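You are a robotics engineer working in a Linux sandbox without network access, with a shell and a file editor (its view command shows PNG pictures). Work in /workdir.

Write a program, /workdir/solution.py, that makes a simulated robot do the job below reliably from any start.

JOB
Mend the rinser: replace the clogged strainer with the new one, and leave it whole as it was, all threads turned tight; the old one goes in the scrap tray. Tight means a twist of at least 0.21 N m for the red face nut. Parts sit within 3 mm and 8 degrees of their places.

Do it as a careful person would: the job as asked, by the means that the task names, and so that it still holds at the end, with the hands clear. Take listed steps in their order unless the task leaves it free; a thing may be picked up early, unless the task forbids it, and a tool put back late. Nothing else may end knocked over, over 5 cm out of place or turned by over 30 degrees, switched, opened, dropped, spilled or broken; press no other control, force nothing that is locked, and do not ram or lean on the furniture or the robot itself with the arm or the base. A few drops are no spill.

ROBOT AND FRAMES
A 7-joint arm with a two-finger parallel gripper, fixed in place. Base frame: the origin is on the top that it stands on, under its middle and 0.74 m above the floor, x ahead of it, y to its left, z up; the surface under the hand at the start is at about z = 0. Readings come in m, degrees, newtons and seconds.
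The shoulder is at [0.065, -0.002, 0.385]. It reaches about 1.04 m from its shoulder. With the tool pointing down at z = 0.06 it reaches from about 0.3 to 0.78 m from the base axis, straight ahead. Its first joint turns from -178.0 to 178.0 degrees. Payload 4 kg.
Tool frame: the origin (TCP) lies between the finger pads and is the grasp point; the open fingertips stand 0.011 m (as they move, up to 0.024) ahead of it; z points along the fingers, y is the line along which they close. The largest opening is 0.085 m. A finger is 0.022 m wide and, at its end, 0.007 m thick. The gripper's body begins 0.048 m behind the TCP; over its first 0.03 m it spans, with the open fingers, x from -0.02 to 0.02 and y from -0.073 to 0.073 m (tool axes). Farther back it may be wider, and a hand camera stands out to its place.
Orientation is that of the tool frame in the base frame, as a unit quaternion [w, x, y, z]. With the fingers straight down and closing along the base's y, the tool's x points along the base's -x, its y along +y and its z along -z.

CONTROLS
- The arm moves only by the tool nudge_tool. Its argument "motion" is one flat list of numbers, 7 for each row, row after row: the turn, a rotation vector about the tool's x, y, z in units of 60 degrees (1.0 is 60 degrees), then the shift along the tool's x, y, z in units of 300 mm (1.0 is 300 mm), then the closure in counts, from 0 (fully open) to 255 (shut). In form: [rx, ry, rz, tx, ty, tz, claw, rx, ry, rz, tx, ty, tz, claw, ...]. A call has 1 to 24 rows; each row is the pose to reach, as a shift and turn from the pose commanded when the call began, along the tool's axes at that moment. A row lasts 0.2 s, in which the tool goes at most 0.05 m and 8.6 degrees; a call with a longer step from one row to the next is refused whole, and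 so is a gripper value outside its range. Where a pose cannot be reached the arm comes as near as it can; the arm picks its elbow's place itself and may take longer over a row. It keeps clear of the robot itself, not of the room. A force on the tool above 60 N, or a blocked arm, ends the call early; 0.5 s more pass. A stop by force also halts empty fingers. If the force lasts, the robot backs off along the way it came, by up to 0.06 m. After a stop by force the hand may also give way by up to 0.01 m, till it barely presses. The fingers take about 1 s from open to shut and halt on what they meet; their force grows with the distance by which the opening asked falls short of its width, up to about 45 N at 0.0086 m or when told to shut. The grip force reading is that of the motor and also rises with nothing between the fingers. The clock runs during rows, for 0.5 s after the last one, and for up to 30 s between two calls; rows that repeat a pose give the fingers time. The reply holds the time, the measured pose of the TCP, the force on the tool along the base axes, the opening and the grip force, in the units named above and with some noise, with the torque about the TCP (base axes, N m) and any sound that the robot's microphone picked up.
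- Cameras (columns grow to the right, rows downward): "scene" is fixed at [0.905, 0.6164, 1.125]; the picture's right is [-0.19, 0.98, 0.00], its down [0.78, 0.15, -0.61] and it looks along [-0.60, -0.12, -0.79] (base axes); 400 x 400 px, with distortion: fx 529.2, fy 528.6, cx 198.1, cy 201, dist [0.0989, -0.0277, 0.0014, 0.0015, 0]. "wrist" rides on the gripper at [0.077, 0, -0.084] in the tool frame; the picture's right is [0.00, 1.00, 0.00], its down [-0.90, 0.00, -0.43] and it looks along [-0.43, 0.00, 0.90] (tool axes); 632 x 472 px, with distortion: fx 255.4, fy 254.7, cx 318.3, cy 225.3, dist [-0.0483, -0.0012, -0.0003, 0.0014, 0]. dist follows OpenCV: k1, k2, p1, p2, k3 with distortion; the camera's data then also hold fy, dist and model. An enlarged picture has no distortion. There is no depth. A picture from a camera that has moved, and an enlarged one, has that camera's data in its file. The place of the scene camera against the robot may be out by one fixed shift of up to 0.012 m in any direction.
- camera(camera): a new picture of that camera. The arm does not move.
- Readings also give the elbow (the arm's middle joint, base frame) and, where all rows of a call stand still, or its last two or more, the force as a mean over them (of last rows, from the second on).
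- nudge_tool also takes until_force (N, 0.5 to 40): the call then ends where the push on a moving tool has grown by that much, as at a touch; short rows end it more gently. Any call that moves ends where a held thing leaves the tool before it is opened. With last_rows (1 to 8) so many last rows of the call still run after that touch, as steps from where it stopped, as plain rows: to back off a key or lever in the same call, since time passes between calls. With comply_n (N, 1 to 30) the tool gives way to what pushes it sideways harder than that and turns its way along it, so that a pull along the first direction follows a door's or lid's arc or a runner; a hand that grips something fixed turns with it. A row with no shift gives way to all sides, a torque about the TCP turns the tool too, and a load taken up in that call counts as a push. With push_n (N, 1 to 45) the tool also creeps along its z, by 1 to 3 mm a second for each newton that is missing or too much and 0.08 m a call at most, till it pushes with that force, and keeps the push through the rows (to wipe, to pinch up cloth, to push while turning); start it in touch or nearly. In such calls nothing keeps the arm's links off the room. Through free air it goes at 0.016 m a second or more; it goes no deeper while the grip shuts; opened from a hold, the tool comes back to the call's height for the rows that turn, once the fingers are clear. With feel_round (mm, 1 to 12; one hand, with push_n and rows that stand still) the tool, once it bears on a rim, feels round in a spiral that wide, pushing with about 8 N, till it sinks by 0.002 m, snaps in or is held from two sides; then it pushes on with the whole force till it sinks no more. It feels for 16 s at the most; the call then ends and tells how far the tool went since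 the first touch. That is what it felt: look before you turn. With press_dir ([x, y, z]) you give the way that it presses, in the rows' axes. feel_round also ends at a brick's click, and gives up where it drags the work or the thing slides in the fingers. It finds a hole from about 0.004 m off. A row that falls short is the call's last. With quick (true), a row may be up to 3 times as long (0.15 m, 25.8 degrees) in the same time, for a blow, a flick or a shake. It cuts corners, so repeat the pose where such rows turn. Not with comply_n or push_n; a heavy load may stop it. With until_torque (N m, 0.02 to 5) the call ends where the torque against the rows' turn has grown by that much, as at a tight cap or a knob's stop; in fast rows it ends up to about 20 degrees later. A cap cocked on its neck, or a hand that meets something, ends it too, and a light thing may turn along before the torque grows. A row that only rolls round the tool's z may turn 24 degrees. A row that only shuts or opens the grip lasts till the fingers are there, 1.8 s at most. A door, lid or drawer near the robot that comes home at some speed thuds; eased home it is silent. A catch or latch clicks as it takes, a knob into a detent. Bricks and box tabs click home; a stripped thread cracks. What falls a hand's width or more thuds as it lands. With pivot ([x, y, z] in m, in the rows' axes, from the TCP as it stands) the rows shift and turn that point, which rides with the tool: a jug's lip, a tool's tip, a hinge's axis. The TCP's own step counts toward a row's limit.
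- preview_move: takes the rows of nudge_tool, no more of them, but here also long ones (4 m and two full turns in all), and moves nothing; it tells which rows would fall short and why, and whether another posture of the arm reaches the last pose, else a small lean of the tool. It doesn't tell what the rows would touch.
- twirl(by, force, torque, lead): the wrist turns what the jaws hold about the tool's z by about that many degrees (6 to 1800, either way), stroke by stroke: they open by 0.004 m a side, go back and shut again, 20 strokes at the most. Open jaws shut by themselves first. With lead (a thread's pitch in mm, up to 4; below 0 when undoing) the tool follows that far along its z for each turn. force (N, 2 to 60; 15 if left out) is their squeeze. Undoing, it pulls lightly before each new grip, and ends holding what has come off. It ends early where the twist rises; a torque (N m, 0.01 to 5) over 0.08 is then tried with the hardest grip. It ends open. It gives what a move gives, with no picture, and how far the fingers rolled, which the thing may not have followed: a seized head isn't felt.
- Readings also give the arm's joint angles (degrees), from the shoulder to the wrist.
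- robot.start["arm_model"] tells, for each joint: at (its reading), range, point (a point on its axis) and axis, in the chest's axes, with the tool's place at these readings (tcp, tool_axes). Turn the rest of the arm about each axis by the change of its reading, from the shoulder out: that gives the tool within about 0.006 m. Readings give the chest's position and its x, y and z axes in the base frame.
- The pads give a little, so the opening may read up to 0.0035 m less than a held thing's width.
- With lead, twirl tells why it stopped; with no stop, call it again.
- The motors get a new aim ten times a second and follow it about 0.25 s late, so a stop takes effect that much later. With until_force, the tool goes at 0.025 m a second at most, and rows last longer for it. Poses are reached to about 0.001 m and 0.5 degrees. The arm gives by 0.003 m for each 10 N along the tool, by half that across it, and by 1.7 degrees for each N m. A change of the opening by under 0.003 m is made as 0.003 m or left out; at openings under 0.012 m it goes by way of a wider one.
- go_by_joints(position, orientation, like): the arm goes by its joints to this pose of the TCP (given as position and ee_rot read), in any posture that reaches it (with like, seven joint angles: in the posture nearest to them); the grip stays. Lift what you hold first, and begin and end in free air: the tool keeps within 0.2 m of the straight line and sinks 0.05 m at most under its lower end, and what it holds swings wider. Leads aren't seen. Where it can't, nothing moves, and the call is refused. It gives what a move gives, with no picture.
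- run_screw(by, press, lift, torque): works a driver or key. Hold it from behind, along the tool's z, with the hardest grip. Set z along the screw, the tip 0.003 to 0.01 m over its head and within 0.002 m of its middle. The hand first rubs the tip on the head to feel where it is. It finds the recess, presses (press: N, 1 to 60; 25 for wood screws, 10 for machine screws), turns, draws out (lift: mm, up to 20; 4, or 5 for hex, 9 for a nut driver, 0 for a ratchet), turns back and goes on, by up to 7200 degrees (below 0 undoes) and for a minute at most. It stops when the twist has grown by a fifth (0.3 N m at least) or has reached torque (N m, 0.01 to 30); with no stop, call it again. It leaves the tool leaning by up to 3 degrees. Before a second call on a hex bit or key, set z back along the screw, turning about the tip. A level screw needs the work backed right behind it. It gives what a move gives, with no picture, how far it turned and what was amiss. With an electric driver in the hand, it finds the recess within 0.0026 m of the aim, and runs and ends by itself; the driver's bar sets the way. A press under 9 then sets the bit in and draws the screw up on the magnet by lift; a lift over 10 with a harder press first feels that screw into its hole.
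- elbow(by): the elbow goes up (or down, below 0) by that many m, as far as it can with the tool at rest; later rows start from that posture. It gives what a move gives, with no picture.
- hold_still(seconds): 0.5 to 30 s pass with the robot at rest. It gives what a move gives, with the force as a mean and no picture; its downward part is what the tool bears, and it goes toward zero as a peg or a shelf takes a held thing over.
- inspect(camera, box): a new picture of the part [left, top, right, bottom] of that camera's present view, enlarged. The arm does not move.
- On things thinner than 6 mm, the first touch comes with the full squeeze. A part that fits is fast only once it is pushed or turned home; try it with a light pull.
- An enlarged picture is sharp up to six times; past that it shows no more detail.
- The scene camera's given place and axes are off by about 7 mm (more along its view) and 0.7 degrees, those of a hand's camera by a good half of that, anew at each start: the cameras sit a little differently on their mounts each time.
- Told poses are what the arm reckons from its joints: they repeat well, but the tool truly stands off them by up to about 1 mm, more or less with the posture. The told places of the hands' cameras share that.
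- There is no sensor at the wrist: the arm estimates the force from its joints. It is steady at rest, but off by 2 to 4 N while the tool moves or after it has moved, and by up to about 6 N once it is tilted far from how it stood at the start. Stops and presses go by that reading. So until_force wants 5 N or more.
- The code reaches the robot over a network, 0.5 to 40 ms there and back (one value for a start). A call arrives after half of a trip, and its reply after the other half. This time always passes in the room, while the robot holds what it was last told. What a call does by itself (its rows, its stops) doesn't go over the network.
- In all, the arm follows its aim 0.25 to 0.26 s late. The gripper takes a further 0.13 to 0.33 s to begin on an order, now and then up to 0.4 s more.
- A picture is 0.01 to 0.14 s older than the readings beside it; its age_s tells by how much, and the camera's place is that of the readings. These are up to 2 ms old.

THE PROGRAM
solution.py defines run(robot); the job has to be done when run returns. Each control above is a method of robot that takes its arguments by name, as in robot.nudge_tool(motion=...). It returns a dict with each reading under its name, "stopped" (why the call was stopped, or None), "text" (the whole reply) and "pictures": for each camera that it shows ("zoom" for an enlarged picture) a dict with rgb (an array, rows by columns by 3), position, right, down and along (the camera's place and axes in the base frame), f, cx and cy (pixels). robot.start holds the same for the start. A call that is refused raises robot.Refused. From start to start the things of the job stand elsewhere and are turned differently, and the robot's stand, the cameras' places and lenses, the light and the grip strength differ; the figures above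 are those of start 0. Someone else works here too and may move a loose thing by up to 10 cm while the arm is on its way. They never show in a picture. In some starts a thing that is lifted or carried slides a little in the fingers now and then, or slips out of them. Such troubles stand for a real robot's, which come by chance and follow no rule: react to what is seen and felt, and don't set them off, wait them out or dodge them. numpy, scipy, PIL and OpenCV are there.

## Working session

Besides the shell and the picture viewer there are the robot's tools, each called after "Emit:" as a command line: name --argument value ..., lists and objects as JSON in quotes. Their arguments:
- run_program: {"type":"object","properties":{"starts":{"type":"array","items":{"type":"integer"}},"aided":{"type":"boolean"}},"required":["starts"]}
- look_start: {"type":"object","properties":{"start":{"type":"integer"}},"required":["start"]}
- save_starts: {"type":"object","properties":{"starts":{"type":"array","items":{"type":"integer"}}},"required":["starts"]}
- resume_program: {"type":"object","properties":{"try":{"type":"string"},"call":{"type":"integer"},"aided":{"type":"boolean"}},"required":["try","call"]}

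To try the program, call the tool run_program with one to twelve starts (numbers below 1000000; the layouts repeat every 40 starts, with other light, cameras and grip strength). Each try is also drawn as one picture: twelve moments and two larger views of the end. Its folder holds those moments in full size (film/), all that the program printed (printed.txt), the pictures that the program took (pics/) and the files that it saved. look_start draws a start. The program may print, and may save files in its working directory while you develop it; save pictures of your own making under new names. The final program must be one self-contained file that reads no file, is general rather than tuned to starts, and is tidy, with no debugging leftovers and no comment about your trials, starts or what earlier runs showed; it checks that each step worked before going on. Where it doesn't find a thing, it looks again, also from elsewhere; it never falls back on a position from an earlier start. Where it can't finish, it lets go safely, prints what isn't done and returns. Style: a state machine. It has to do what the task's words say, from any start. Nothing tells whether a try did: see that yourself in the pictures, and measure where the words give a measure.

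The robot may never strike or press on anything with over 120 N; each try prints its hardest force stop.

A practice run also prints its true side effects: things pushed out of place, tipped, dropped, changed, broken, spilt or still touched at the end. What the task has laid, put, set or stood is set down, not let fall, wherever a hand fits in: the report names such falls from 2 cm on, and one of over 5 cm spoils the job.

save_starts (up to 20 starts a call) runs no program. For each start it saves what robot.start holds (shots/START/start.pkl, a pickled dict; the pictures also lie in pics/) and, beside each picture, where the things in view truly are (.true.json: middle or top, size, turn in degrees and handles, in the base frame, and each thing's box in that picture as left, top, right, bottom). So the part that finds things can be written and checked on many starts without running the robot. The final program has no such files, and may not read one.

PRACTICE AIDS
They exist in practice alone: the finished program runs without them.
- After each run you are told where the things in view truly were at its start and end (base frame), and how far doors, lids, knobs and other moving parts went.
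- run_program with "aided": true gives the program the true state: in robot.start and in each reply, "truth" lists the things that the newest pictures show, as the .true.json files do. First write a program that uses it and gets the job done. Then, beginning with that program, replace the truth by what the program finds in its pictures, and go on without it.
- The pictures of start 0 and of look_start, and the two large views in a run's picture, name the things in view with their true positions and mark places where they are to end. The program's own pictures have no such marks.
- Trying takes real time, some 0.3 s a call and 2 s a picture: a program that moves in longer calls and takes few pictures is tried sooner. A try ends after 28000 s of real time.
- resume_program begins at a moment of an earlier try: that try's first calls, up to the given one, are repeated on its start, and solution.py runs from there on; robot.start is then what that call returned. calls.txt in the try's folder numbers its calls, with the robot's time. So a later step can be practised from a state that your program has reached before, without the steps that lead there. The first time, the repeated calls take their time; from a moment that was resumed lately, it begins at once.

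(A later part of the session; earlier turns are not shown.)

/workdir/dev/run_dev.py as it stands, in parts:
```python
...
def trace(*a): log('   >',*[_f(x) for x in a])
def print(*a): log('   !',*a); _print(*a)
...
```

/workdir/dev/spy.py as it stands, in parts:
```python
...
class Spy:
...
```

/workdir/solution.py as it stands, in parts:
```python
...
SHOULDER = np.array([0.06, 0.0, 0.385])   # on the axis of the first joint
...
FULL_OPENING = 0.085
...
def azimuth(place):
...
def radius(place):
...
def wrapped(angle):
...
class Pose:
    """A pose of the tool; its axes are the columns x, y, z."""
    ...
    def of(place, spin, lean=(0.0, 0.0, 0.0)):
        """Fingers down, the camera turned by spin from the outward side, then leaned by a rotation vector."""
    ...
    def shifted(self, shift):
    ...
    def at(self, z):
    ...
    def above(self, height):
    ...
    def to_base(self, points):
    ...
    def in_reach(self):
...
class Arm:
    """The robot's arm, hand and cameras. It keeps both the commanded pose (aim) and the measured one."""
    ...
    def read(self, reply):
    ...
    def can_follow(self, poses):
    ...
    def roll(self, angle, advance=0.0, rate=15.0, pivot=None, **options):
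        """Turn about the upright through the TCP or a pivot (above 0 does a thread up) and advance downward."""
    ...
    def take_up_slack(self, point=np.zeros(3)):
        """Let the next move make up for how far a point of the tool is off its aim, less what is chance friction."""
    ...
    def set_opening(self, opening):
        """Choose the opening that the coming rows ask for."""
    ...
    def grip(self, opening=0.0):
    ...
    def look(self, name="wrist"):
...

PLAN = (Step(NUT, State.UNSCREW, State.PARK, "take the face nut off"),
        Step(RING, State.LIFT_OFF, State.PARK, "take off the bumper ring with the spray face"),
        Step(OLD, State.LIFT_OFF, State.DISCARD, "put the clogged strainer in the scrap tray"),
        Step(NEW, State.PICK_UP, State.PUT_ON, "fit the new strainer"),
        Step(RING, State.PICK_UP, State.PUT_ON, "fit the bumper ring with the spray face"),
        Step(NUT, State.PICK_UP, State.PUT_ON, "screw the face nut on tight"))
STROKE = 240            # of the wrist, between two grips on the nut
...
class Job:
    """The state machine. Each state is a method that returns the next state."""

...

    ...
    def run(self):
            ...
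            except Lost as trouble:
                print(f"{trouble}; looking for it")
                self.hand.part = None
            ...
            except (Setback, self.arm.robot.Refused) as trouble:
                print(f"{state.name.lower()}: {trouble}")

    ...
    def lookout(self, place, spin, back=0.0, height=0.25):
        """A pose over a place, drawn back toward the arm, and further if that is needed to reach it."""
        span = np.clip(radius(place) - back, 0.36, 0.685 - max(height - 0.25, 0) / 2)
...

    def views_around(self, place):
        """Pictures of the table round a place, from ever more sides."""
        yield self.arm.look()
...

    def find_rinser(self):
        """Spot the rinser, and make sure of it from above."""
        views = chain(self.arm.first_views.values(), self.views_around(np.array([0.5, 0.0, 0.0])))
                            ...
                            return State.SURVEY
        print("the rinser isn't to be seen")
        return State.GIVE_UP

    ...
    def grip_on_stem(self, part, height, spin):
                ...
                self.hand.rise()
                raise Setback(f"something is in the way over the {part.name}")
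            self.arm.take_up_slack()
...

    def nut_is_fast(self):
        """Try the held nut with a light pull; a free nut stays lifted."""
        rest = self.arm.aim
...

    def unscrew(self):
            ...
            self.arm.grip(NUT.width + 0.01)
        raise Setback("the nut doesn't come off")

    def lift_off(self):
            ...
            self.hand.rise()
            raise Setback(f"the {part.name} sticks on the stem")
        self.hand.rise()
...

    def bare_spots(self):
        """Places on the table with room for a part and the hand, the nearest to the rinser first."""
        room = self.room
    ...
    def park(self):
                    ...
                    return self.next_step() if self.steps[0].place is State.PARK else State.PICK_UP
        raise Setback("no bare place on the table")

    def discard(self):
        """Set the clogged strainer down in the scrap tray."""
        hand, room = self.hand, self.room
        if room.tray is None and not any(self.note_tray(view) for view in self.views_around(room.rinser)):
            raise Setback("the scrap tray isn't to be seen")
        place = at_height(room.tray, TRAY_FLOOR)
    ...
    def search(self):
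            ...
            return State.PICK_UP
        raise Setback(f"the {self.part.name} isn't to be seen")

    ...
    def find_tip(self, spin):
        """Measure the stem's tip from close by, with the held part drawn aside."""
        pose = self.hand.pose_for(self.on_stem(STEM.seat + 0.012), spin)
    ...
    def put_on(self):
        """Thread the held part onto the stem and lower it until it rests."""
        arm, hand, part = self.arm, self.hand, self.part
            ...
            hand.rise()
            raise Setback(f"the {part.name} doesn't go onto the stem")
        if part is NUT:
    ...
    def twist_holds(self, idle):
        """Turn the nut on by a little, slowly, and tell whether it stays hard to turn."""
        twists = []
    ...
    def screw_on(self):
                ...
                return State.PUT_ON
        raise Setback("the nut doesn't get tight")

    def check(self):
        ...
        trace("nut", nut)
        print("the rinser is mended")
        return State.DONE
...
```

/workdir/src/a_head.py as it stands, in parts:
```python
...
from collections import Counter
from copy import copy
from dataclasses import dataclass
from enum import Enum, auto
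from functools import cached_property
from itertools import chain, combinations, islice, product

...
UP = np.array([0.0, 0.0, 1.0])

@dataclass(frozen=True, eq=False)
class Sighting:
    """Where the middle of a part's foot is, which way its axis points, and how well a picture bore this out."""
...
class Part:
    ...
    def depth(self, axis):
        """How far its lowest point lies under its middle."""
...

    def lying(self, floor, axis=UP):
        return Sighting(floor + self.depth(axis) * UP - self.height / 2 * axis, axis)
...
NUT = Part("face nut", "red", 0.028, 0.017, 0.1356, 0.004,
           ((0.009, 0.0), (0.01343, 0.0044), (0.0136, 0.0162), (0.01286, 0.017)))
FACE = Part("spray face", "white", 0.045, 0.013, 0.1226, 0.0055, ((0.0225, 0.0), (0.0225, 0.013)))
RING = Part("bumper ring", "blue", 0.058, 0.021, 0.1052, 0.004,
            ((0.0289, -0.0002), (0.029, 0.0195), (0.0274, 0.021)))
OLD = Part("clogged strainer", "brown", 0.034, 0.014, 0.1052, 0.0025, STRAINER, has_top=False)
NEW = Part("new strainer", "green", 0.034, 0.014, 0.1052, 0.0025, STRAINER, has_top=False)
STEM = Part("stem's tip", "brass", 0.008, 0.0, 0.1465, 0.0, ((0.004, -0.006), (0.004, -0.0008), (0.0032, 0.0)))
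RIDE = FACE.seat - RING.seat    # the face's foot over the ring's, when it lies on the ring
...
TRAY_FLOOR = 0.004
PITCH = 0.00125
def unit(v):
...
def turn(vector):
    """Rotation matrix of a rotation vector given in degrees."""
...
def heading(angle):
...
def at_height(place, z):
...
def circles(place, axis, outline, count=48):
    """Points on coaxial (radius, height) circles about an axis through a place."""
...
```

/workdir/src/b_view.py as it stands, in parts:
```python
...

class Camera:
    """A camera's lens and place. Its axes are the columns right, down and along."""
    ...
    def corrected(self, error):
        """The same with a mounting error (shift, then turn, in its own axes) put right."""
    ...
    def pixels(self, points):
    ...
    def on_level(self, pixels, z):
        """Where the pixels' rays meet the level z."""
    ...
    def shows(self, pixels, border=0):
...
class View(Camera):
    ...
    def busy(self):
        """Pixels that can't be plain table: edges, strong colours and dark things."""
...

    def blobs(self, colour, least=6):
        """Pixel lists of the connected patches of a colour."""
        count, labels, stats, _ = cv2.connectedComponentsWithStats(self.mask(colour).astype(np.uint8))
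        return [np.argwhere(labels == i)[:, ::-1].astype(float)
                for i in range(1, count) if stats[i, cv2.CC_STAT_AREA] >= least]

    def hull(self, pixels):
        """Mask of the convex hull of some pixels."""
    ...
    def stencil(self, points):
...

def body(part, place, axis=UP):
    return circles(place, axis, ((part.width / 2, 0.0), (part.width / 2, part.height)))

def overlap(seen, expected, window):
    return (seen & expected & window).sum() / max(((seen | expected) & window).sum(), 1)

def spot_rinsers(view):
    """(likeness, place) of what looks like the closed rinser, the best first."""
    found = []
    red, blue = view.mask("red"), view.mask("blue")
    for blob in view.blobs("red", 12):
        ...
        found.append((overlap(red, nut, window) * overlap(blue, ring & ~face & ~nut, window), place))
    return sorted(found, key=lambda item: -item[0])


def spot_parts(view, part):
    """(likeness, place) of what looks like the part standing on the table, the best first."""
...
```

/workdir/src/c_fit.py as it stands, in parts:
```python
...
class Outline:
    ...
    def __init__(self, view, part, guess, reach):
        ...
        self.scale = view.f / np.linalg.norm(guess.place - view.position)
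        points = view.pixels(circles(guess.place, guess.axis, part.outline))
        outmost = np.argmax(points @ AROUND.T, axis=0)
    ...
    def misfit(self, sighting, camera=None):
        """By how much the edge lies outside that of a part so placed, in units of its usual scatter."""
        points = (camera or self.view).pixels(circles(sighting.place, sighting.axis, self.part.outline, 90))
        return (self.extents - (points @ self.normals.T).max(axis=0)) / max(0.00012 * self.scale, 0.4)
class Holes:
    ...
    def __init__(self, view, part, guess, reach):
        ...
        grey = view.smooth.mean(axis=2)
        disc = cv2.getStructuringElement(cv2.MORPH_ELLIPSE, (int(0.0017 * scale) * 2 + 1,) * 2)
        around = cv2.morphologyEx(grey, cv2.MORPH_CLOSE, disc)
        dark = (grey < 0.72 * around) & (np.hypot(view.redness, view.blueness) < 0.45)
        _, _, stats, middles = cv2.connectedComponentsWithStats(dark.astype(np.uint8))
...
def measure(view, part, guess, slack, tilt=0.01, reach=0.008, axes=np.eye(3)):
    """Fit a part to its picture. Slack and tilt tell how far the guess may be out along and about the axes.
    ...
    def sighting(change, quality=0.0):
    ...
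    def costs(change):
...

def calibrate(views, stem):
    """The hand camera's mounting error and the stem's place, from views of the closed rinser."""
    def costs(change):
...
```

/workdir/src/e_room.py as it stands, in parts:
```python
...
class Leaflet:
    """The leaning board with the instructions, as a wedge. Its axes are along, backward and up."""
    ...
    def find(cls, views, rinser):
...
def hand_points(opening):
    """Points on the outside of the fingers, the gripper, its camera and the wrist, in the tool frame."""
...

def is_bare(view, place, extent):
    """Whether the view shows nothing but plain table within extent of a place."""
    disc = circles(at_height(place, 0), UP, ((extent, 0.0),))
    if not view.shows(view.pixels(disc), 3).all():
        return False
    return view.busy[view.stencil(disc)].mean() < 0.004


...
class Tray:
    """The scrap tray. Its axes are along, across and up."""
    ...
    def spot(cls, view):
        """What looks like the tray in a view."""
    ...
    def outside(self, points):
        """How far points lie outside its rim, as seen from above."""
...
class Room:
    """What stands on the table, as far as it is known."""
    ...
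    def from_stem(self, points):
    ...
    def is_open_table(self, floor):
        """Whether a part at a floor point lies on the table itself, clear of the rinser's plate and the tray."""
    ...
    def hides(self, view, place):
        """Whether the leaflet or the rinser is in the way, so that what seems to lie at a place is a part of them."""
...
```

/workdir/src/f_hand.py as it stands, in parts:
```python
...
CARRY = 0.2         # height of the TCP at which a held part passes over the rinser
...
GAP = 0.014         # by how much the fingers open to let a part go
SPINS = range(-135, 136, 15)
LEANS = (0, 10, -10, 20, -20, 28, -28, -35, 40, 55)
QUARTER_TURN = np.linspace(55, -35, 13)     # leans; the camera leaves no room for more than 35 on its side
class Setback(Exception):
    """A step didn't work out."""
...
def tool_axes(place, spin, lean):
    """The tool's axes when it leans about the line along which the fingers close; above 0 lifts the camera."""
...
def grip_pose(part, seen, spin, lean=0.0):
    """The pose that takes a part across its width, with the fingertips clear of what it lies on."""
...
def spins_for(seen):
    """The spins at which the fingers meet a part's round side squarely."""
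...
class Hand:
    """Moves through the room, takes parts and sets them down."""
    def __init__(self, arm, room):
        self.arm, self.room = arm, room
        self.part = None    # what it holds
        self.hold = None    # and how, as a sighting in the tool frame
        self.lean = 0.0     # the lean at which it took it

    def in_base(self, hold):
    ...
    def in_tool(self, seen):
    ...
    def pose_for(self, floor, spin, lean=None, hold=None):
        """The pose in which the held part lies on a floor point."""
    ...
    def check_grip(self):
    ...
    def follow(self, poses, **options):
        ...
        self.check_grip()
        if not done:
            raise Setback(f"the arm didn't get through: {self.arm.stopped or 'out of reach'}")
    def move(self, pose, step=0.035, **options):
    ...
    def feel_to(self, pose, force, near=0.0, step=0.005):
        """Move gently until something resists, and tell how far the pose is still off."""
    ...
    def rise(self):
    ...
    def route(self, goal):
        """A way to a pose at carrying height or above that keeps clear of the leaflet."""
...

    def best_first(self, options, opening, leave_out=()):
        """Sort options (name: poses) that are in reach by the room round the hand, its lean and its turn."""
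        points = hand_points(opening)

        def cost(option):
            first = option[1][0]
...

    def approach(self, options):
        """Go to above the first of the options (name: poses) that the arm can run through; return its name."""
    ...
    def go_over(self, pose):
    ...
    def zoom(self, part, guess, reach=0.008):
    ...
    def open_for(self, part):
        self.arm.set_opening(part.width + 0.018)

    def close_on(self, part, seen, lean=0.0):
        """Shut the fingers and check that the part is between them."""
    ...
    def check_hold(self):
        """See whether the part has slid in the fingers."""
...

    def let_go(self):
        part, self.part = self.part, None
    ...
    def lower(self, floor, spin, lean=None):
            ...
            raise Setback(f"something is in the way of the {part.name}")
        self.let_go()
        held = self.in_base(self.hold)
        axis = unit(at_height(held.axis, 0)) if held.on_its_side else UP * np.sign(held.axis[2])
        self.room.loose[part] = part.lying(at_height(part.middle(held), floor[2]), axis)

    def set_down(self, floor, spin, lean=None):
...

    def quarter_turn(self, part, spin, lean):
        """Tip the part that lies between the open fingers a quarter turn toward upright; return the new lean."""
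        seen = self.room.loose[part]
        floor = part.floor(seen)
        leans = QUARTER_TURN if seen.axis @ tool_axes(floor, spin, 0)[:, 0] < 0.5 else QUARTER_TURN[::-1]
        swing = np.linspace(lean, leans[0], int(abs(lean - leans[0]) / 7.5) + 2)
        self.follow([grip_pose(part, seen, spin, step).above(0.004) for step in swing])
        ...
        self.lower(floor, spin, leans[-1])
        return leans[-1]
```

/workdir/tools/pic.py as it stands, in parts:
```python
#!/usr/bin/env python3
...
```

```bash
cd /workdir; python3 - <<'E'
p='src/b_view.py'; s=open(p).read()
s=s.replace('''    def blobs(self, colour, least=6):
        """Pixel lists of the connected patches of a colour."""
        count, labels, stats, _ = cv2.connectedComponentsWithStats(self.mask(colour).astype(np.uint8))
        return [np.argwhere(labels == i)[:, ::-1].astype(float)
                for i in range(1, count) if stats[i, cv2.CC_STAT_AREA] >= least]
''','''    def blobs(self, colour, least, gap=0):
        """Pixel lists of the patches of a colour that have some least area. Patches within a gap count as one."""
        mask = cv2.morphologyEx(self.mask(colour).astype(np.uint8), cv2.MORPH_OPEN, disc(gap / 4))
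        count, labels, stats, _ = cv2.connectedComponentsWithStats(cv2.morphologyEx(mask, cv2.MORPH_CLOSE, disc(gap)))
        return [np.argwhere(labels == i)[:, ::-1].astype(float)
                for i in range(1, count) if stats[i, cv2.CC_STAT_AREA] >= least]
''')
s=s.replace('''class Camera:''','''def disc(width):
    return cv2.getStructuringElement(cv2.MORPH_ELLIPSE, (int(width / 2) * 2 + 1,) * 2)


class Camera:''')
a=s.index('def body('); b=s.index('def overlap')
s=s[:a]+s[b:]
a=s.index('def spot_parts')
s=s[:a]+'''def spot_parts(view, part, level=0.0):
    """(likeness, floor point) of what looks like the part lying on a level, in any attitude."""
    scale = view.f / (view.position[2] - level)
    for blob in view.blobs(part.colour, max(12, (0.3 * part.width * scale) ** 2 / 4), 0.008 * scale):
        filled = view.hull(blob)
        middle = np.argwhere(filled).mean(axis=0)[::-1]
        for axis in [UP] + [heading(angle) for angle in range(0, 180, 30)] if len(blob) > 0.25 * filled.sum() else []:
            floor = at_height(view.on_level(middle, level + part.depth(axis))[0], level)
            yield overlap(filled, view.stencil(part.silhouette(part.lying(floor, axis))), True), floor
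'''
open(p,'w').write(s)

p='src/a_head.py'; s=open(p).read()
s=s.replace('''    def lying(self, floor, axis=UP):''','''    def silhouette(self, seen, count=48):
        return circles(seen.place, seen.axis, self.outline, count)

    def lying(self, floor, axis=UP):''')
open(p,'w').write(s)

p='src/c_fit.py'; s=open(p).read()
s=s.replace('circles(guess.place, guess.axis, part.outline)','part.silhouette(guess)').replace('circles(sighting.place, sighting.axis, self.part.outline, 90)','self.part.silhouette(sighting, 90)')
s=s.replace('''        disc = cv2.getStructuringElement(cv2.MORPH_ELLIPSE, (int(0.0017 * scale) * 2 + 1,) * 2)
        around = cv2.morphologyEx(grey, cv2.MORPH_CLOSE, disc)
''','''        around = cv2.morphologyEx(grey, cv2.MORPH_CLOSE, disc(0.0034 * scale))
''')
s=s.replace('''def calibrate(''','''def examine(view, part, floor, doubt):
    """How a part lies near a floor point whose height may be out by doubt: the attitude that fits it best."""
    def merit(seen):
        return seen.quality - 0.1 * abs(part.floor(seen)[2] - floor[2]) / doubt

    flat = (UP, -UP) if part.has_top else (UP,)
    sideways = [heading(angle) for angle in range(0, 180 * len(flat), 30)]
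    tries = []
    for axes, tilt in ((flat, 0.01), (sideways, np.array([0.01, 0.01, 10])), (flat, 10)):
        tries += [measure(view, part, part.lying(floor, axis), np.array([0.005, 0.005, doubt]), tilt) for axis in axes]
        if max(map(merit, tries)) > 0.65:
            break
    return max(tries, key=merit)


def calibrate(''')
open(p,'w').write(s)

p='src/e_room.py'; s=open(p).read()
a=s.index('def is_bare'); b=s.index('@dataclass(frozen=True, eq=False)\nclass Tray')
s=s[:a]+'''def is_bare(view, place, extent):
    """Whether the view shows nothing but plain table within extent of a place."""
    rim = circles(at_height(place, 0), UP, ((extent, 0.0),))
    return view.shows(view.pixels(rim), 3).all() and view.busy[view.stencil(rim)].mean() < 0.004


'''+s[b:]
open(p,'w').write(s)

p='src/f_hand.py'; s=open(p).read()
s=s.replace('''        self.lean = 0.0     # the lean at which it took it
''','''        self.spin = 0.0     # how the tool stood when it last took or left a part
        self.lean = 0.0
''')
s=s.replace('def best_first(self, options, opening, leave_out=()):','def best_first(self, options, opening, leave_out=(), least=-1.0):')
a=s.index('        points = hand_points(opening)\n\n        def cost'); b=s.index('    def approach')
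s=s[:a]+'''        points, costs = hand_points(opening), {}
        for name, poses in options.items():
            first = poses[0]
            if all(pose.in_reach() for pose in poses + [first.at(CARRY)]):
                way = [first.above(height) for height in np.arange(0.015, CARRY - first.place[2], 0.015)] + poses
                gaps = self.room.gaps(np.vstack([pose.to_base(points) for pose in way]), leave_out)
                crowding = np.maximum(np.array([[0.04], [0.015], [0.003]]) - gaps, 0).sum(axis=1) @ [0.05, 1, 4]
                turning = abs(first.spin - self.arm.spin) + abs(first.spin)
                if gaps.min() > least:
                    costs[name] = crowding + 0.0004 * np.linalg.norm(first.lean) + 0.00001 * turning
        return {name: options[name] for name in sorted(costs, key=costs.get)}

'''+s[b:]
s=s.replace('''        self.arm.set_opening(part.width + 0.018)

''','''        self.part = None
        self.arm.set_opening(part.width + 0.018)

''')
s=s.replace('''    def let_go(self):''','''    def covers(self, view, place, extent):
        """Whether the held part or the fingers may hide some of the table within extent of a place."""
        rim = view.pixels(circles(place, UP, ((extent, 0.0),)))
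        return rim[:, 1].max() > view.pixels(self.part.silhouette(self.in_base(self.hold)))[:, 1].min() - 5

    def let_go(self):''')
s=s.replace('''        self.let_go()
        held = self.in_base(self.hold)
''','''        self.let_go()
        self.spin, self.lean = spin, self.lean if lean is None else lean
        held = self.in_base(self.hold)
''')
s=s.replace('''    def quarter_turn(self, part, spin, lean):
        """Tip the part that lies between the open fingers a quarter turn toward upright; return the new lean."""
        seen = self.room.loose[part]
''','''    def quarter_turn(self, part):
        """Tip the part that lies between the open fingers a quarter turn toward upright."""
        seen, spin = self.room.loose[part], self.spin
''').replace('np.linspace(lean, leans[0], int(abs(lean - leans[0]) / 7.5) + 2)','np.linspace(self.lean, leans[0], int(abs(self.lean - leans[0]) / 7.5) + 2)').replace('''        return leans[-1]
''','')
open(p,'w').write(s)
E
cat > src/g_job.py <<'E'


# ---------------------------------------------------------------- the job

class State(Enum):
    FIND_RINSER = auto()
    SURVEY = auto()
    UNSCREW = auto()
    LIFT_OFF = auto()
    PARK = auto()
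    TURN_OVER = auto()
    DISCARD = auto()
    SEARCH = auto()
    PICK_UP = auto()
    PUT_ON = auto()
    INSPECT = auto()
    SCREW_ON = auto()
    CHECK = auto()
    GIVE_UP = auto()
    DONE = auto()


@dataclass(frozen=True)
class Step:
    """One part's way: the state that it begins with, and the state that gets the part to its place."""
    part: Part
    take: State
    place: State
    words: str


OPEN_UP = (Step(NUT, State.UNSCREW, State.PARK, "take the face nut off"),
           Step(RING, State.LIFT_OFF, State.PARK, "take off the bumper ring with the spray face on it"))
SWAP = (Step(OLD, State.LIFT_OFF, State.DISCARD, "put the clogged strainer in the scrap tray"),
        Step(NEW, State.PICK_UP, State.PUT_ON, "fit the new strainer"))
CLOSE_UP = (Step(RING, State.PICK_UP, State.PUT_ON, "fit the bumper ring"),
            Step(FACE, State.INSPECT, State.PUT_ON, "fit the spray face"),
            Step(NUT, State.PICK_UP, State.PUT_ON, "screw the face nut on tight"))
STROKE = 240            # of the wrist, between two grips on the nut
THREAD = 0.0078         # how far the nut travels on the stem
TIGHT = 0.3             # N m; the least twist that counts, with a margin for the reading
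STATION = 0.55          # things farther than this from the rinser belong to other work
MOST_VISITS = 14        # to one state within one step


class Job:
    """The state machine. Each state is a method that returns the next state."""

    def __init__(self, robot):
        self.arm = Arm(robot)
        self.room = Room()
        self.hand = Hand(self.arm, self.room)
        self.steps = [*OPEN_UP, *SWAP, *CLOSE_UP]
        self.visits = Counter()
        self.tried = []     # places that were of no use in this step
        self.nut_height = NUT.seat
        self.redone = False

    @property
    def part(self):
        return self.steps[0].part

    def run(self):
        state = State.FIND_RINSER
        while state is not State.DONE:
            self.visits[state] += 1
            if self.visits[state] > MOST_VISITS:
                state = State.GIVE_UP
            trace(state.name, self.steps[0].part.name if self.steps else "")
            try:
                state = getattr(self, state.name.lower())()
            except Lost as trouble:
                print(f"{trouble}; looking for it")
                self.hand.part = None
                self.tried.clear()
                state = State.INSPECT
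            except (Setback, self.arm.robot.Refused) as trouble:
                print(f"{state.name.lower()}: {trouble}")
                state = self.after_setback(state)

    def after_setback(self, state):
        """Try again; when that has failed with a part in the hand, put it down to take it afresh."""
        if self.hand.part is None or state in (State.UNSCREW, State.SCREW_ON):
            return State.PICK_UP if state in (State.PARK, State.TURN_OVER, State.DISCARD, State.PUT_ON) else state
        return state if state in (State.PUT_ON, State.DISCARD) and self.visits[state] % 2 else State.PARK

    def next_step(self):
        self.steps.pop(0)
        self.visits.clear()
        self.tried.clear()
        return self.steps[0].take if self.steps else State.CHECK

    # ------------------------------------------------------------ looking

    def on_stem(self, height):
        return at_height(self.room.rinser, height)

    def was_tried(self, place):
        return any(np.linalg.norm(place[:2] - other[:2]) < 0.02 for other in self.tried)

    def lookout(self, place, spin, back=0.0, height=0.25):
        """A pose over a place, drawn back toward the arm, and further if that is needed to reach it."""
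        span = np.clip(radius(place) - back, 0.36, 0.685 - max(height - 0.25, 0) / 2)
        return Pose.of(at_height(SHOULDER + span * heading(azimuth(place)), height), spin)

    def views_around(self, place):
        """Pictures of the table round a place, from ever more sides."""
        yield self.arm.look()
        yield self.arm.look("scene")
        for height, turned, spin in ((0.3, 0, 0), (0.3, 0, 120), (0.3, 0, -120), (0.33, 25, 60), (0.33, -25, -60),
                                     (0.36, 0, 150), (0.36, 50, 0), (0.36, -50, 0)):
            over = SHOULDER + turn(turned * UP) @ (place - SHOULDER)
            pose = self.lookout(over, spin, 0.03, height)
            if abs(azimuth(over)) < 95 and self.arm.can_follow(self.hand.route(pose)):
                self.hand.go_over(pose)
                yield self.arm.look()

    def note_tray(self, view):
        for tray in Tray.spot(view):
            if self.room.from_stem(tray.place) < STATION:
                self.room.tray = tray
                return True
        return False

    def note_part(self, part, views):
        found = [(likeness, floor) for view in views for likeness, floor in spot_parts(view, part)
                 if likeness > 0.45 and self.room.from_stem(floor) < STATION
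                 and not self.was_tried(floor) and not self.room.hides(view, floor)]
        if found:
            self.room.loose[part] = Sighting(max(found, key=lambda item: item[0])[1], UP)
        return bool(found)

    def find_rinser(self):
        """Spot the rinser, and make sure of it from above."""
        for view in chain(self.arm.first_views.values(), self.views_around(np.array([0.5, 0.0, 0.0]))):
            place = spot_rinser(view)
            if place is not None and 0.25 < radius(place) < 0.8:
                self.room.rinser = place
                self.hand.go_over(self.lookout(place, np.copysign(100, self.arm.spin), 0.03, 0.33))
                self.room.views = [self.arm.look()]
                nearer = spot_rinser(self.room.views[0])
                if nearer is not None and self.room.from_stem(nearer) < 0.1:
                    self.room.rinser = nearer
                    return State.SURVEY
        print("the rinser isn't to be seen")
        return State.GIVE_UP

    def survey(self):
        """Look from three sides: set the cameras right by the rinser, and map what stands around."""
        arm, room = self.arm, self.room
        side, zooms = np.copysign(120, arm.spin), []
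        for spin, back, height in ((side, 0.06, 0.25), (side, 0.01, 0.2), (0, 0.01, 0.2), (0, 0.06, 0.25),
                                   (-side, 0.06, 0.25), (-side, 0.01, 0.2)):
            self.hand.go_over(self.lookout(room.rinser, spin, back, height))
            room.views.append(arm.look())
            zooms.append(arm.zoom(self.on_stem(FACE.seat + 0.01), 0.036))
        result = calibrate(zooms, room.rinser)
        if result is None:
            return State.FIND_RINSER
        arm.errors["wrist"], room.rinser = result
        from_afar = spot_rinser(arm.first_views["scene"])
        if from_afar is not None and room.from_stem(from_afar) < 0.1:
            arm.errors["scene"][:3] = (room.rinser - from_afar) @ arm.first_views["scene"].axes
        room.views = [view.corrected(arm.errors["wrist"]) for view in room.views]
        room.leaflet = Leaflet.find(room.views, room.rinser)
        for view in room.views:
            self.note_tray(view)
        self.note_part(NEW, room.views)
        trace("survey", arm.errors["wrist"].tolist(), room.rinser.tolist(), room.tray and room.tray.place, [v.place for v in room.loose.values()], room.leaflet is not None)
        return self.steps[0].take

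    def look_at_head(self):
        """An enlarged picture of the rinser's head, past the open fingers."""
        self.hand.rise()
        self.arm.grip(FULL_OPENING)
        if np.linalg.norm(self.arm.aim.place - self.on_stem(CARRY)) > 0.02 or abs(self.arm.aim.lean).max() > 15:
            poses = {spin: [Pose.of(self.on_stem(CARRY), spin)] for spin in SPINS}
            self.hand.approach(self.hand.best_first(poses, FULL_OPENING))
        return self.arm.zoom(self.on_stem(0.13), 0.05)

    def is_seated(self, view, part, within):
        seat = Sighting(self.on_stem(part.seat), UP)
        seen = measure(view, part, seat, 0.002, reach=0.005)
        trace("seat", part.name, Sighting(seen.place - seat.place, seen.axis, seen.quality))
        return seen.quality > 0.45 and np.linalg.norm(seen.place - seat.place) < within

    def inspect(self):
        """See whether the part of this step is on the rinser, and how it sits there."""
        part, view = self.part, self.look_at_head()
        if self.is_seated(view, part, 0.003):
            if self.steps[0].place is not State.PUT_ON:
                return self.steps[0].take
            return State.SCREW_ON if part is NUT else self.next_step()
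        for _, floor in sorted(spot_parts(view, part, 0.13), key=lambda item: -item[0])[:1]:
            seen = examine(view, part, floor, 0.015)
            trace("on head", seen)
            if seen.quality > 0.5 and seen.place[2] > 0.09 and self.room.from_stem(part.middle(seen)) < 0.03:
                self.room.loose[part] = seen
                return State.PICK_UP
        return State.SEARCH

    def search(self):
        """Find the part of this step on the table, wherever it has got to."""
        self.hand.rise()
        self.arm.grip(FULL_OPENING)
        self.room.loose.pop(self.part, None)
        if any(self.note_part(self.part, [view]) for view in self.views_around(self.room.rinser)):
            return State.PICK_UP
        if self.tried or self.visits[State.SEARCH] < 2:
            self.tried.clear()
            return State.INSPECT
        print(f"the {self.part.name} isn't to be seen")
        return State.GIVE_UP

    # ------------------------------------------------------------ taking parts

    def grip_on_stem(self, part, height, spin):
        """Come down on a part that sits on the stem, or go round it, and take hold of it."""
        arm, hand = self.arm, self.hand
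        seen = Sighting(self.on_stem(height), UP)
        pose = grip_pose(part, seen, spin)
        hand.open_for(part)
        if np.linalg.norm(arm.aim.place - pose.place) > 0.01:
            hand.go_over(pose)
            if hand.feel_to(pose, 10, near=0.001) > 0.002:
                raise Setback(f"something is in the way over the {part.name}")
        else:
            arm.grip(part.width + 0.01)
            arm.roll(arm.spin - spin, arm.aim.place[2] - pose.place[2])
        arm.take_up_slack()
        hand.move(pose)
        hand.close_on(part, seen)

    def nut_is_fast(self):
        """Try the held nut with a light pull; a free nut stays lifted."""
        if self.hand.feel_to(self.arm.aim.above(0.012), 7, step=0.002) < 0.004:
            return False
        self.arm.move(self.arm.aim.above(-0.0015))
        return True

    def unscrew(self):
        for _ in range(16):
            self.grip_on_stem(NUT, self.nut_height, -STROKE / 2)
            self.arm.roll(-STROKE, -PITCH * STROKE / 360)
            self.hand.check_grip()
            self.nut_height = min(self.nut_height + PITCH * (STROKE / 2 + self.arm.spin) / 360, NUT.seat + THREAD)
            if self.nut_height == NUT.seat + THREAD and not self.nut_is_fast():
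                self.hand.rise()
                return self.steps[0].place
        raise Setback("the nut doesn't come off")

    def lift(self):
        """Raise the part that was just taken, gently as long as it may be on the stem."""
        hand, part = self.hand, self.part
        floor = part.floor(hand.in_base(hand.hold))
        rest = STEM.seat + 0.006 - floor[2]
        if 0 < rest < 0.06 and hand.feel_to(self.arm.aim.above(rest), 15) > 0.002:
            hand.let_go()
            raise Setback(f"the {part.name} sticks on the stem")
        hand.rise()

    def lift_off(self):
        self.grip_on_stem(self.part, self.part.seat, 0)
        self.lift()
        return self.steps[0].place

    def sight(self, part, floor):
        """See closely how a part lies near a floor point."""
        if floor[2] > 0.09:
            doubt = 0.01
        elif self.room.is_open_table(floor):
            floor, doubt = at_height(floor, 0), 0.001
        else:
            floor, doubt = at_height(floor, TRAY_FLOOR), 0.003
        seen = examine(self.hand.zoom(part, part.lying(floor), 0.012), part, floor, doubt)
        trace("seen", seen)
        return seen

    def pick_up(self):
        """Take the part from where it lies, with a look from high up and one from close by."""
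        arm, hand, room, part = self.arm, self.hand, self.room, self.part
        if part not in room.loose:
            return State.SEARCH
        seen = room.loose[part]
        on_head = seen.place[2] > 0.09
        grips = {how: [grip_pose(part, seen, *how)] for how in product(spins_for(seen), LEANS)}
        hand.open_for(part)
        spin, lean = hand.approach(hand.best_first(grips, part.width + 0.018, (part, room.HEAD, room.TOP) if on_head
                                                   else (part, room.TOP)))
        planned = part.floor(seen)
        if not on_head:
            self.note_part(part, [arm.look()])
        for height in (0.04, 0.0):
            floor = part.floor(room.loose[part])
            if np.linalg.norm(floor[:2] - planned[:2]) > 0.04:
                return State.PICK_UP
            seen = room.loose[part] = self.sight(part, floor)
            if seen.quality < 0.45:
                self.tried.append(floor)
                return State.INSPECT if on_head else State.SEARCH
            if (np.linalg.norm(part.floor(seen)[:2] - planned[:2]) > 0.015
                    or min(abs(wrapped(spin - other)) for other in spins_for(seen)) > 15):
                return State.PICK_UP
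            arm.take_up_slack()
            left = hand.feel_to(grip_pose(part, seen, spin, lean).above(height), 10, near=0.001)
            if left > (0.002 if height else 0.006):
                raise Setback(f"something is in the way over the {part.name}")
        if left:
            hand.move(arm.aim.above(0.0015))
        hand.close_on(part, seen, lean)
        self.lift()
        sure = room.is_open_table(planned) or not part.has_top or on_head
        ready = seen.tilt < 3 and sure and not (part is NUT and lean)
        return self.steps[0].place if ready or part is OLD else State.PARK

    # ------------------------------------------------------------ putting parts down

    def bare_spots(self):
        """Places on the table with room for a part and the hand, the nearest to the rinser first."""
        room = self.room
        for span, angle in product((0.13, 0.16, 0.19, 0.22, 0.26, 0.3), sorted(range(-180, 180, 15), key=abs)):
            floor = room.rinser + span * heading(azimuth(room.rinser) + 180 + angle)
            around = circles(floor, UP, ((0.0, 0.01), (0.04, 0.01), (0.075, 0.01)), 24)
            if (0.37 < radius(floor) < 0.68 and abs(azimuth(floor)) < 85 and not self.was_tried(floor)
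                    and room.gaps(around, (room.PLATE, room.BODY)).min() > 0.01
                    and sum(is_bare(view, floor, 0.055) and not room.hides(view, floor) for view in room.views) >= 2):
                yield floor

    def park(self):
        """Set the held part down on a bare piece of the table, with room to turn it over if it isn't upright."""
        hand, part = self.hand, self.part
        upright = (tool_axes(SHOULDER, 0, hand.lean) @ hand.hold.axis)[2] > 0.7
        leans = [] if upright else QUARTER_TURN[::3]
        for floor in self.bare_spots():
            ways = {spin: [hand.pose_for(floor, spin)] + [grip_pose(part, part.lying(floor), spin, lean)
                                                          for lean in leans] for spin in SPINS}
            ways = hand.best_first(ways, part.width + GAP, least=0.008)
            if len(ways) > 2:
                self.tried.append(floor)
                spin, view = hand.approach(ways), self.arm.look()
                if hand.covers(view, floor, 0.03) or is_bare(view, floor, 0.03):
                    hand.set_down(floor, spin)
                    self.tried.pop()
                    return State.TURN_OVER
        self.tried.clear()
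        raise Setback("no bare place on the table")

    def turn_over(self):
        """Stand the parked part upright if it isn't, and leave it."""
        if self.room.loose[self.part].tilt > 45:
            self.hand.quarter_turn(self.part)
            return State.TURN_OVER
        self.hand.rise()
        return self.next_step() if self.steps[0].place is State.PARK else State.PICK_UP

    def old_is_in_tray(self):
        view = self.arm.look()
        return (self.note_tray(view) and self.note_part(OLD, [view])
                and self.room.tray.outside(self.room.loose[OLD].place) < -0.008)

    def discard(self):
        """Set the clogged strainer down in the scrap tray."""
        hand, room = self.hand, self.room
        if room.tray is None and not any(self.note_tray(view) for view in self.views_around(room.rinser)):
            raise Setback("the scrap tray isn't to be seen")
        floor = at_height(room.tray.place, TRAY_FLOOR)
        ways = {(spin, lean): [hand.pose_for(floor, spin, lean)]
                for spin, lean in product(SPINS, LEANS) if abs(lean - hand.lean) < 30}
        spin, lean = hand.approach(hand.best_first(ways, OLD.width + GAP))
        room.tray = None
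        if not self.note_tray(self.arm.look()) or np.linalg.norm(room.tray.place - floor) > 0.025:
            return State.DISCARD
        hand.set_down(at_height(room.tray.place, TRAY_FLOOR), spin, lean)
        hand.rise()
        return self.next_step() if self.old_is_in_tray() else State.SEARCH

    def find_tip(self, spin):
        """Measure the stem's tip from close by, with the held part drawn aside."""
        pose = self.hand.pose_for(self.on_stem(STEM.seat + 0.012), spin)
        pose = pose.shifted(-0.045 * unit(at_height(pose.axes[:, 0], 0)))
        self.hand.go_over(pose)
        self.hand.move(pose, rest=1)
        guess = Sighting(self.on_stem(STEM.seat), UP)
        tip = measure(self.hand.zoom(STEM, guess, 0.004), STEM, guess, np.array([0.002, 0.002, 0.0003]), reach=0.004)
        trace("tip", Sighting(tip.place - guess.place, UP, tip.quality))
        return tip.place if tip.quality > 0.5 else guess.place

    def key(self):
        """How the hole that has to meet the stem lies in the hand. With the face on the ring, it is the face's."""
        hand = self.hand
        view = hand.check_hold()
        if hand.part is RING:
            ring = hand.in_base(hand.hold)
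            face = measure(view, FACE, Sighting(ring.place + RIDE * ring.axis, ring.axis), 0.002, 3, 0.004)
            trace("face", Sighting(face.place - ring.place, face.axis, face.quality))
            if face.quality > 0.5:
                return Sighting(hand.in_tool(face).place, hand.hold.axis)
        return hand.hold

    def put_on(self):
        """Thread the held part onto the stem and lower it until it rests."""
        arm, hand, part = self.arm, self.hand, self.part
        spin = STROKE / 2 if part is NUT else 0
        tip, key = self.find_tip(spin), self.key()
        hand.move(hand.pose_for(tip + 0.012 * UP, spin))
        for gap in (0.007, 0.004, 0.0015):
            arm.take_up_slack(key.place)
            hand.move(hand.pose_for(tip + gap * UP, spin, hold=key), step=0.004)
            if gap == 0.007:
                key = self.key()
        trace("aim", (hand.in_base(key).place - tip) * 1000)
        arm.take_up_slack(key.place)
        rest = NUT.seat + THREAD if part is NUT else part.seat
        if part is RING:
            hand.feel_to(hand.pose_for(tip - 0.007 * UP, spin, hold=key), 6, step=0.002)
        for _ in range(3):
            hand.feel_to(hand.pose_for(at_height(tip, rest - 0.005), spin), 6, near=0.0065, step=0.002)
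            if hand.in_base(hand.hold).place[2] > rest + 0.0016:
                hand.check_hold()
            trace("depth", (hand.in_base(hand.hold).place - at_height(tip, rest)) * 1000)
            if hand.in_base(hand.hold).place[2] < rest + 0.0016:
                break
            arm.follow([arm.aim], rest=2, push_n=10, feel_round=3, press_dir=(-UP @ arm.aim.axes).tolist())
            hand.check_grip()
            tip = at_height(hand.in_base(hand.hold).place, tip[2])
        else:
            raise Setback(f"the {part.name} doesn't go onto the stem")
        if part is NUT:
            self.nut_height = rest
            return State.SCREW_ON
        hand.let_go()
        return State.INSPECT

    def twist_holds(self, idle):
        """Turn the nut on by a little, slowly, and tell whether it stays hard to turn."""
        twists = []
        while len(twists) < 6 and (len(twists) < 2 or min(twists[-2:]) < idle + TIGHT + 0.05):
            self.arm.roll(4, rate=2)
            twists.append(self.arm.twist)
        self.hand.let_go()
        trace("twists", np.round(twists, 2), round(idle, 2), round(self.arm.twist, 2))
        return np.mean(twists[-2:]) - self.arm.twist > TIGHT

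    def screw_on(self):
        """Start the nut on its thread, make sure that it has caught, and turn it down until it is tight."""
        arm, hand = self.arm, self.hand
        advance = PITCH * STROKE / 360
        if hand.part:
            arm.roll(STROKE, advance, 8, hand.in_base(hand.hold).place, until_torque=0.5)
            self.nut_height -= advance
        for stroke in range(16):
            self.grip_on_stem(NUT, self.nut_height, STROKE / 2)
            idle = arm.twist
            done = arm.roll(STROKE, min(advance, self.nut_height - NUT.seat), until_torque=0.4)
            self.nut_height = max(self.nut_height - PITCH * (STROKE / 2 - arm.spin) / 360, NUT.seat)
            if not done and self.twist_holds(idle):
                return self.next_step()
            if done and stroke == 0 and not self.nut_is_fast():
                hand.rise()
                return State.PUT_ON
        raise Setback("the nut doesn't get tight")

    # ------------------------------------------------------------ ending

    def check(self):
        """See that the rinser is whole and the old strainer in the tray; put right once what isn't."""
        view = self.look_at_head()
        if not (self.is_seated(view, NUT, 0.002) and self.is_seated(view, FACE, 0.002)):
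            self.steps += [*OPEN_UP, *CLOSE_UP]
        if self.room.tray:
            self.hand.go_over(self.lookout(self.room.tray.place, 0, 0.03, 0.28))
        if not self.old_is_in_tray():
            self.steps.append(replace(SWAP[0], take=State.SEARCH))
        if not self.steps:
            print("the rinser is mended")
            return State.DONE
        if self.redone:
            return State.GIVE_UP
        self.redone = True
        return self.steps[0].take

    def give_up(self):
        """Put down what is held, draw the hand clear and tell what is left to do."""
        print("not done: " + ("; ".join(step.words for step in self.steps) or "the last check"))
        for action in (self.put_away, lambda: self.arm.grip(FULL_OPENING), self.hand.rise):
            with suppress(Setback, self.arm.robot.Refused):
                action()
        return State.DONE

    def put_away(self):
        if self.hand.part and self.arm.pose.place[2] > 0.05:
            self.hand.rise()
            self.park()
E
python3 - <<'E'
p='/workdir/src/a_head.py'; s=open(p).read()
s=s.replace('from copy import copy\nfrom dataclasses import dataclass','from contextlib import suppress\nfrom copy import copy\nfrom dataclasses import dataclass, replace').replace('combinations, islice, product','combinations, product')
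open(p,'w').write(s)
p='/workdir/src/b_view.py'; s=open(p).read()
s=s.replace('''def spot_rinsers(view):
    """(likeness, place) of what looks like the closed rinser, the best first."""
    found = []
''','''def spot_rinser(view):
    """The place of what looks most like the closed rinser, or None."""
    found = [(0.1, None)]
''').replace('''    return sorted(found, key=lambda item: -item[0])


def spot_parts''','''    return max(found, key=lambda item: item[0])[1]


def spot_parts''')
open(p,'w').write(s)
E
cat > dev/exp_looks.py <<'E'

class Exp(Job):
    def turn_over(s):
        if s.part is not RING: return Job.turn_over(s)
        h=s.hand; f=RING.floor(s.room.loose[RING])
        s.room.loose[RING]=RING.lying(f,-UP)
        h.quarter_turn(RING); s.arm.look(); h.quarter_turn(RING); s.arm.look(); h.rise(); s.arm.grip(FULL_OPENING)
        for sp in (0,90):
            h.go_over(Pose.of(at_height(f,.2),sp)); s.arm.look(); s.arm.zoom(f,.08)
        s.arm.look('scene'); s.arm.zoom(f,.1,'scene')
        return State.DONE
    def park(s):
        if s.part is RING:
            keep=s.hand.hold; s.hand.hold=Sighting(keep.place+RING.height*keep.axis,-keep.axis)
            s.hand.check_hold=lambda:None
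        return Job.park(s)
def run(robot): Exp(Spy(robot)).run()
E
cat > build.sh <<'E'
#!/bin/bash
# build.sh [extra dev files]
cd /workdir; cat src/[a-y]_*.py dev/spy.py dev/run_dev.py "$@" > solution.py; python3 -m pyflakes solution.py 2>/dev/null | grep -v redefinition | head; python3 -m py_compile solution.py
E
./build.sh dev/exp_looks.py; python3 -c "import solution"
```

```text
(no output)
```

Emit:
run_program --starts '[0,4]' --aided true

```text
start 0: the program ran to its end; ended at 414 s after 243 calls; force stops 0; side effects: none; picture: runs/020_start0/film.png
truly, at the start (base frame, m): new strainer middle [0.27, 0.727, 0.007], turned 36.0 degrees; blue bumper ring middle [0.254, 0.594, 0.116], turned 45.0 degrees; white spray face middle [0.254, 0.594, 0.129], turned 45.0 degrees; red face nut middle [0.254, 0.594, 0.144], turned 45.0 degrees; scrap tray top [0.064, 0.389, 0.004], turned 45.0 degrees; scrap tray middle [0.064, 0.389, 0.013], turned 45.0 degrees
truly, at the end (base frame, m): new strainer middle [0.27, 0.727, 0.007], turned 36.0 degrees; blue bumper ring middle [0.316, 0.458, 0.028], turned -27.0 degrees; white spray face middle [0.364, 0.498, 0.007], turned -92.0 degrees; red face nut middle [0.215, 0.471, 0.009], turned -55.0 degrees; clogged strainer middle [0.254, 0.594, 0.112], turned 45.0 degrees; scrap tray middle [0.064, 0.389, 0.013], turned 45.0 degrees; leaflet middle [0.06, 0.714, 0.133], turned 47.0 degrees
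turn_over: the fingers didn't meet the bumper ring
pick_up: the fingers didn't meet the bumper ring
pick_up: the fingers didn't meet the bumper ring
pick_up: the fingers didn't meet the bumper ring
pick_up: the fingers didn't meet the bumper ring
pick_up: the fingers didn't meet the bumper ring
pick_up: the fingers didn't meet the bumper ring
pick_up: the fingers didn't meet the bumper ring
pick_up: the fingers didn't meet the bumper ring
pick_up: the fingers didn't meet the bumper ring
pick_up: the fingers didn't meet the bumper ring
pick_up: the fingers didn't meet the bumper ring
pick_up: the fingers didn't meet the bumper ring
pick_up: the fingers didn't meet the bumper ring
pick_up: the fingers didn't meet the bumper ring
not done: take off the bumper ring with the spray face on it; put the clogged strainer in the scrap tray; fit the new strainer; fit the bumper ring; fit the spray face; screw the face nut on tight

start 4: the program ran to its end; ended at 386 s after 240 calls; force stops 0; side effects: none; picture: runs/020_start4/film.png
truly, at the start (base frame, m): new strainer middle [0.267, 0.555, 0.007], turned 61.0 degrees; blue bumper ring middle [0.34, 0.4, 0.116], turned -90.0 degrees; white spray face middle [0.34, 0.4, 0.129], turned -90.0 degrees; red face nut middle [0.34, 0.4, 0.144], turned -90.0 degrees; scrap tray top [0.33, 0.68, 0.004], turned -90.0 degrees; leaflet middle [0.503, 0.47, 0.133], turned -90.0 degrees
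truly, at the end (base frame, m): new strainer middle [0.267, 0.555, 0.007], turned 61.0 degrees; blue bumper ring middle [0.186, 0.456, 0.028], turned 0.0 degrees; white spray face middle [0.188, 0.494, 0.007], turned 54.0 degrees; red face nut middle [0.222, 0.345, 0.009], turned 167.0 degrees; clogged strainer middle [0.34, 0.4, 0.112], turned -90.0 degrees; scrap tray top [0.33, 0.68, 0.004], turned -90.0 degrees; scrap tray middle [0.33, 0.68, 0.013], turned -90.0 degrees; leaflet middle [0.503, 0.47, 0.133], turned -90.0 degrees
turn_over: the fingers didn't meet the bumper ring
pick_up: the arm didn't get through: out of reach
pick_up: the arm didn't get through: out of reach
pick_up: the fingers didn't meet the bumper ring
pick_up: the fingers didn't meet the bumper ring
pick_up: the fingers didn't meet the bumper ring
pick_up: the fingers didn't meet the bumper ring
pick_up: the fingers didn't meet the bumper ring
pick_up: the fingers didn't meet the bumper ring
pick_up: the fingers didn't meet the bumper ring
pick_up: the fingers didn't meet the bumper ring
pick_up: the fingers didn't meet the bumper ring
pick_up: the fingers didn't meet the bumper ring
pick_up: the fingers didn't meet the bumper ring
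pick_up: the fingers didn't meet the bumper ring
not done: take off the bumper ring with the spray face on it; put the clogged strainer in the scrap tray; fit the new strainer; fit the bumper ring; fit the spray face; screw the face nut on tight
```

```bash
cd /workdir; r=020_start0; n=$(grep -n '> TURN_OVER bumper' runs/$r/log.txt | head -1 | cut -d: -f1); sed -n "$n,$((n+28))p" runs/$r/log.txt | grep -v 'preview every' | sed -E "s/ +/ /g; s/ (fac|clo|new)\[[^ ]*//g; s/ Tz=[-0-9.]+//" | cut -c1-200; python3 tools/mont.py /tmp/m.png 3 0.7 $(tools/pic.py 020_start0 18 20 21) $(tools/pic.py 020_start4 18 20 21)
```

```text
 > TURN_OVER bumper ring
#105 nudge9 t=174.5 [0.3206 0.4407 0.0266] sp=0 ln=[ 47.5 -27.6] F=[0.3, -0.7, 2.8] op=0.072 gf=0 j3=10 j7=-12 
#106 nudge1 {'until_force': 10} t=175.2 [0.3204 0.4408 0.0221] sp=0 ln=[ 47.5 -27.7] F=[0.1, -1.3, 3.4] op=0.072 gf=0 j3=10 j7=-12 
#107 nudge1 t=177.3 [0.32 0.4411 0.022 ] sp=0 ln=[ 47.6 -27.7] F=[0.7, -1.6, 2.9] op=0.0576 gf=45 j3=10 j7=-12 
#108 nudge14 t=181.7 [0.3321 0.4607 0.0534] sp=0 ln=[-30.1 17.9] F=[0.0, 3.7, 1.7] op=0.0576 gf=45 j3=-4 j7=-1 
#109 nudge9 {'until_force': 5} t=184.2 [0.3321 0.4615 0.0395] sp=-0 ln=[-30.2 17.9] F=[-1.0, 2.4, 2.3] op=0.0576 gf=45 j3=-4 j7=-1 STOP in row 9: the force on the tool changed by as much as was asked;
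#110 nudge1 t=185.3 [0.3321 0.4615 0.0394] sp=0 ln=[-30.2 17.8] F=[-0.8, 2.5, 1.9] op=0.072 gf=0 j3=-4 j7=-1 
#111 pic17 camera wrist bum[0.323,0.453,0.029]/90 spr[0.364,0.498,0.007]/180
#112 nudge14 t=189.5 [0.3193 0.4406 0.0415] sp=0 ln=[ 47.6 -27.5] F=[1.3, -1.4, 1.5] op=0.072 gf=0 j3=5 j7=-6 
#113 nudge1 {'until_force': 10} t=190.2 [0.3197 0.4403 0.0369] sp=0 ln=[ 47.5 -27.6] F=[1.4, -1.6, 0.9] op=0.072 gf=0 j3=5 j7=-6 
#114 nudge1 t=192.3 [0.3199 0.4405 0.0375] sp=-0 ln=[ 47.3 -27.7] F=[0.9, -1.0, 0.6] op=0.0464 gf=39 j3=5 j7=-6 
#115 nudge1 t=193.6 [0.3198 0.4405 0.0374] sp=-0 ln=[ 47.3 -27.7] F=[0.7, -1.0, 0.6] op=0.0764 gf=0 j3=5 j7=-6 
 ! turn_over: the fingers didn't meet the bumper ring
 > PICK_UP bumper ring
#117 nudge14 t=197.7 [0.3258 0.4502 0.2001] sp=0 ln=[ 0.3 -0.1] F=[0.8, 0.8, 1.8] op=0.0764 gf=0 j3=-9 j7=-6 
#118 pic18 camera wrist bum[0.326,0.452,0.028]/90 spr[0.364,0.498,0.007]/180
#119 pic19 inspect wrist bum[0.326,0.452,0.028]/90 spr[0.364,0.498,0.007]/180
 > seen <[330. 460.1 27.8] [-29.4 -49.2]v q1.00>
#120 nudge24 {'until_force': 10} t=204.0 [0.3247 0.4513 0.0823] sp=-0 ln=[0.3 0. ] F=[0.3, 1.1, 2.8] op=0.0764 gf=0 j3=-7 j7=-7 
#121 pic20 inspect wrist bum[0.326,0.452,0.028]/90 spr[0.364,0.498,0.007]/180
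 > seen <[320.1 442.9 28. ] [29.3 49.2] q1.00>
#122 nudge8 {'until_force': 10} t=207.0 [0.3254 0.4521 0.0421] sp=-0 ln=[0.3 0. ] F=[-0.5, 1.0, 2.0] op=0.0764 gf=0 j3=-6 j7=-7 
#123 nudge1 t=209.4 [0.3254 0.4522 0.0422] sp=-0 ln=[0.3 0.2] F=[-0.3, 1.2, 1.3] op=0.0456 gf=42 j3=-6 j7=-7 
#124 nudge1 t=210.7 [0.3254 0.4522 0.0422] sp=-0 ln=[0.3 0.2] F=[-0.2, 1.2, 1.0] op=0.076 gf=0 j3=-6 j7=-7 
 ! pick_up: the fingers didn't meet the bumper ring
 > PICK_UP bumper ring
#126 nudge8 t=212.9 [0.3256 0.4521 0.1999] sp=0 ln=[0.3 0.2] F=[0.9, 0.3, 0.7] op=0.076 gf=0 j3=-9 j7=-6 
```

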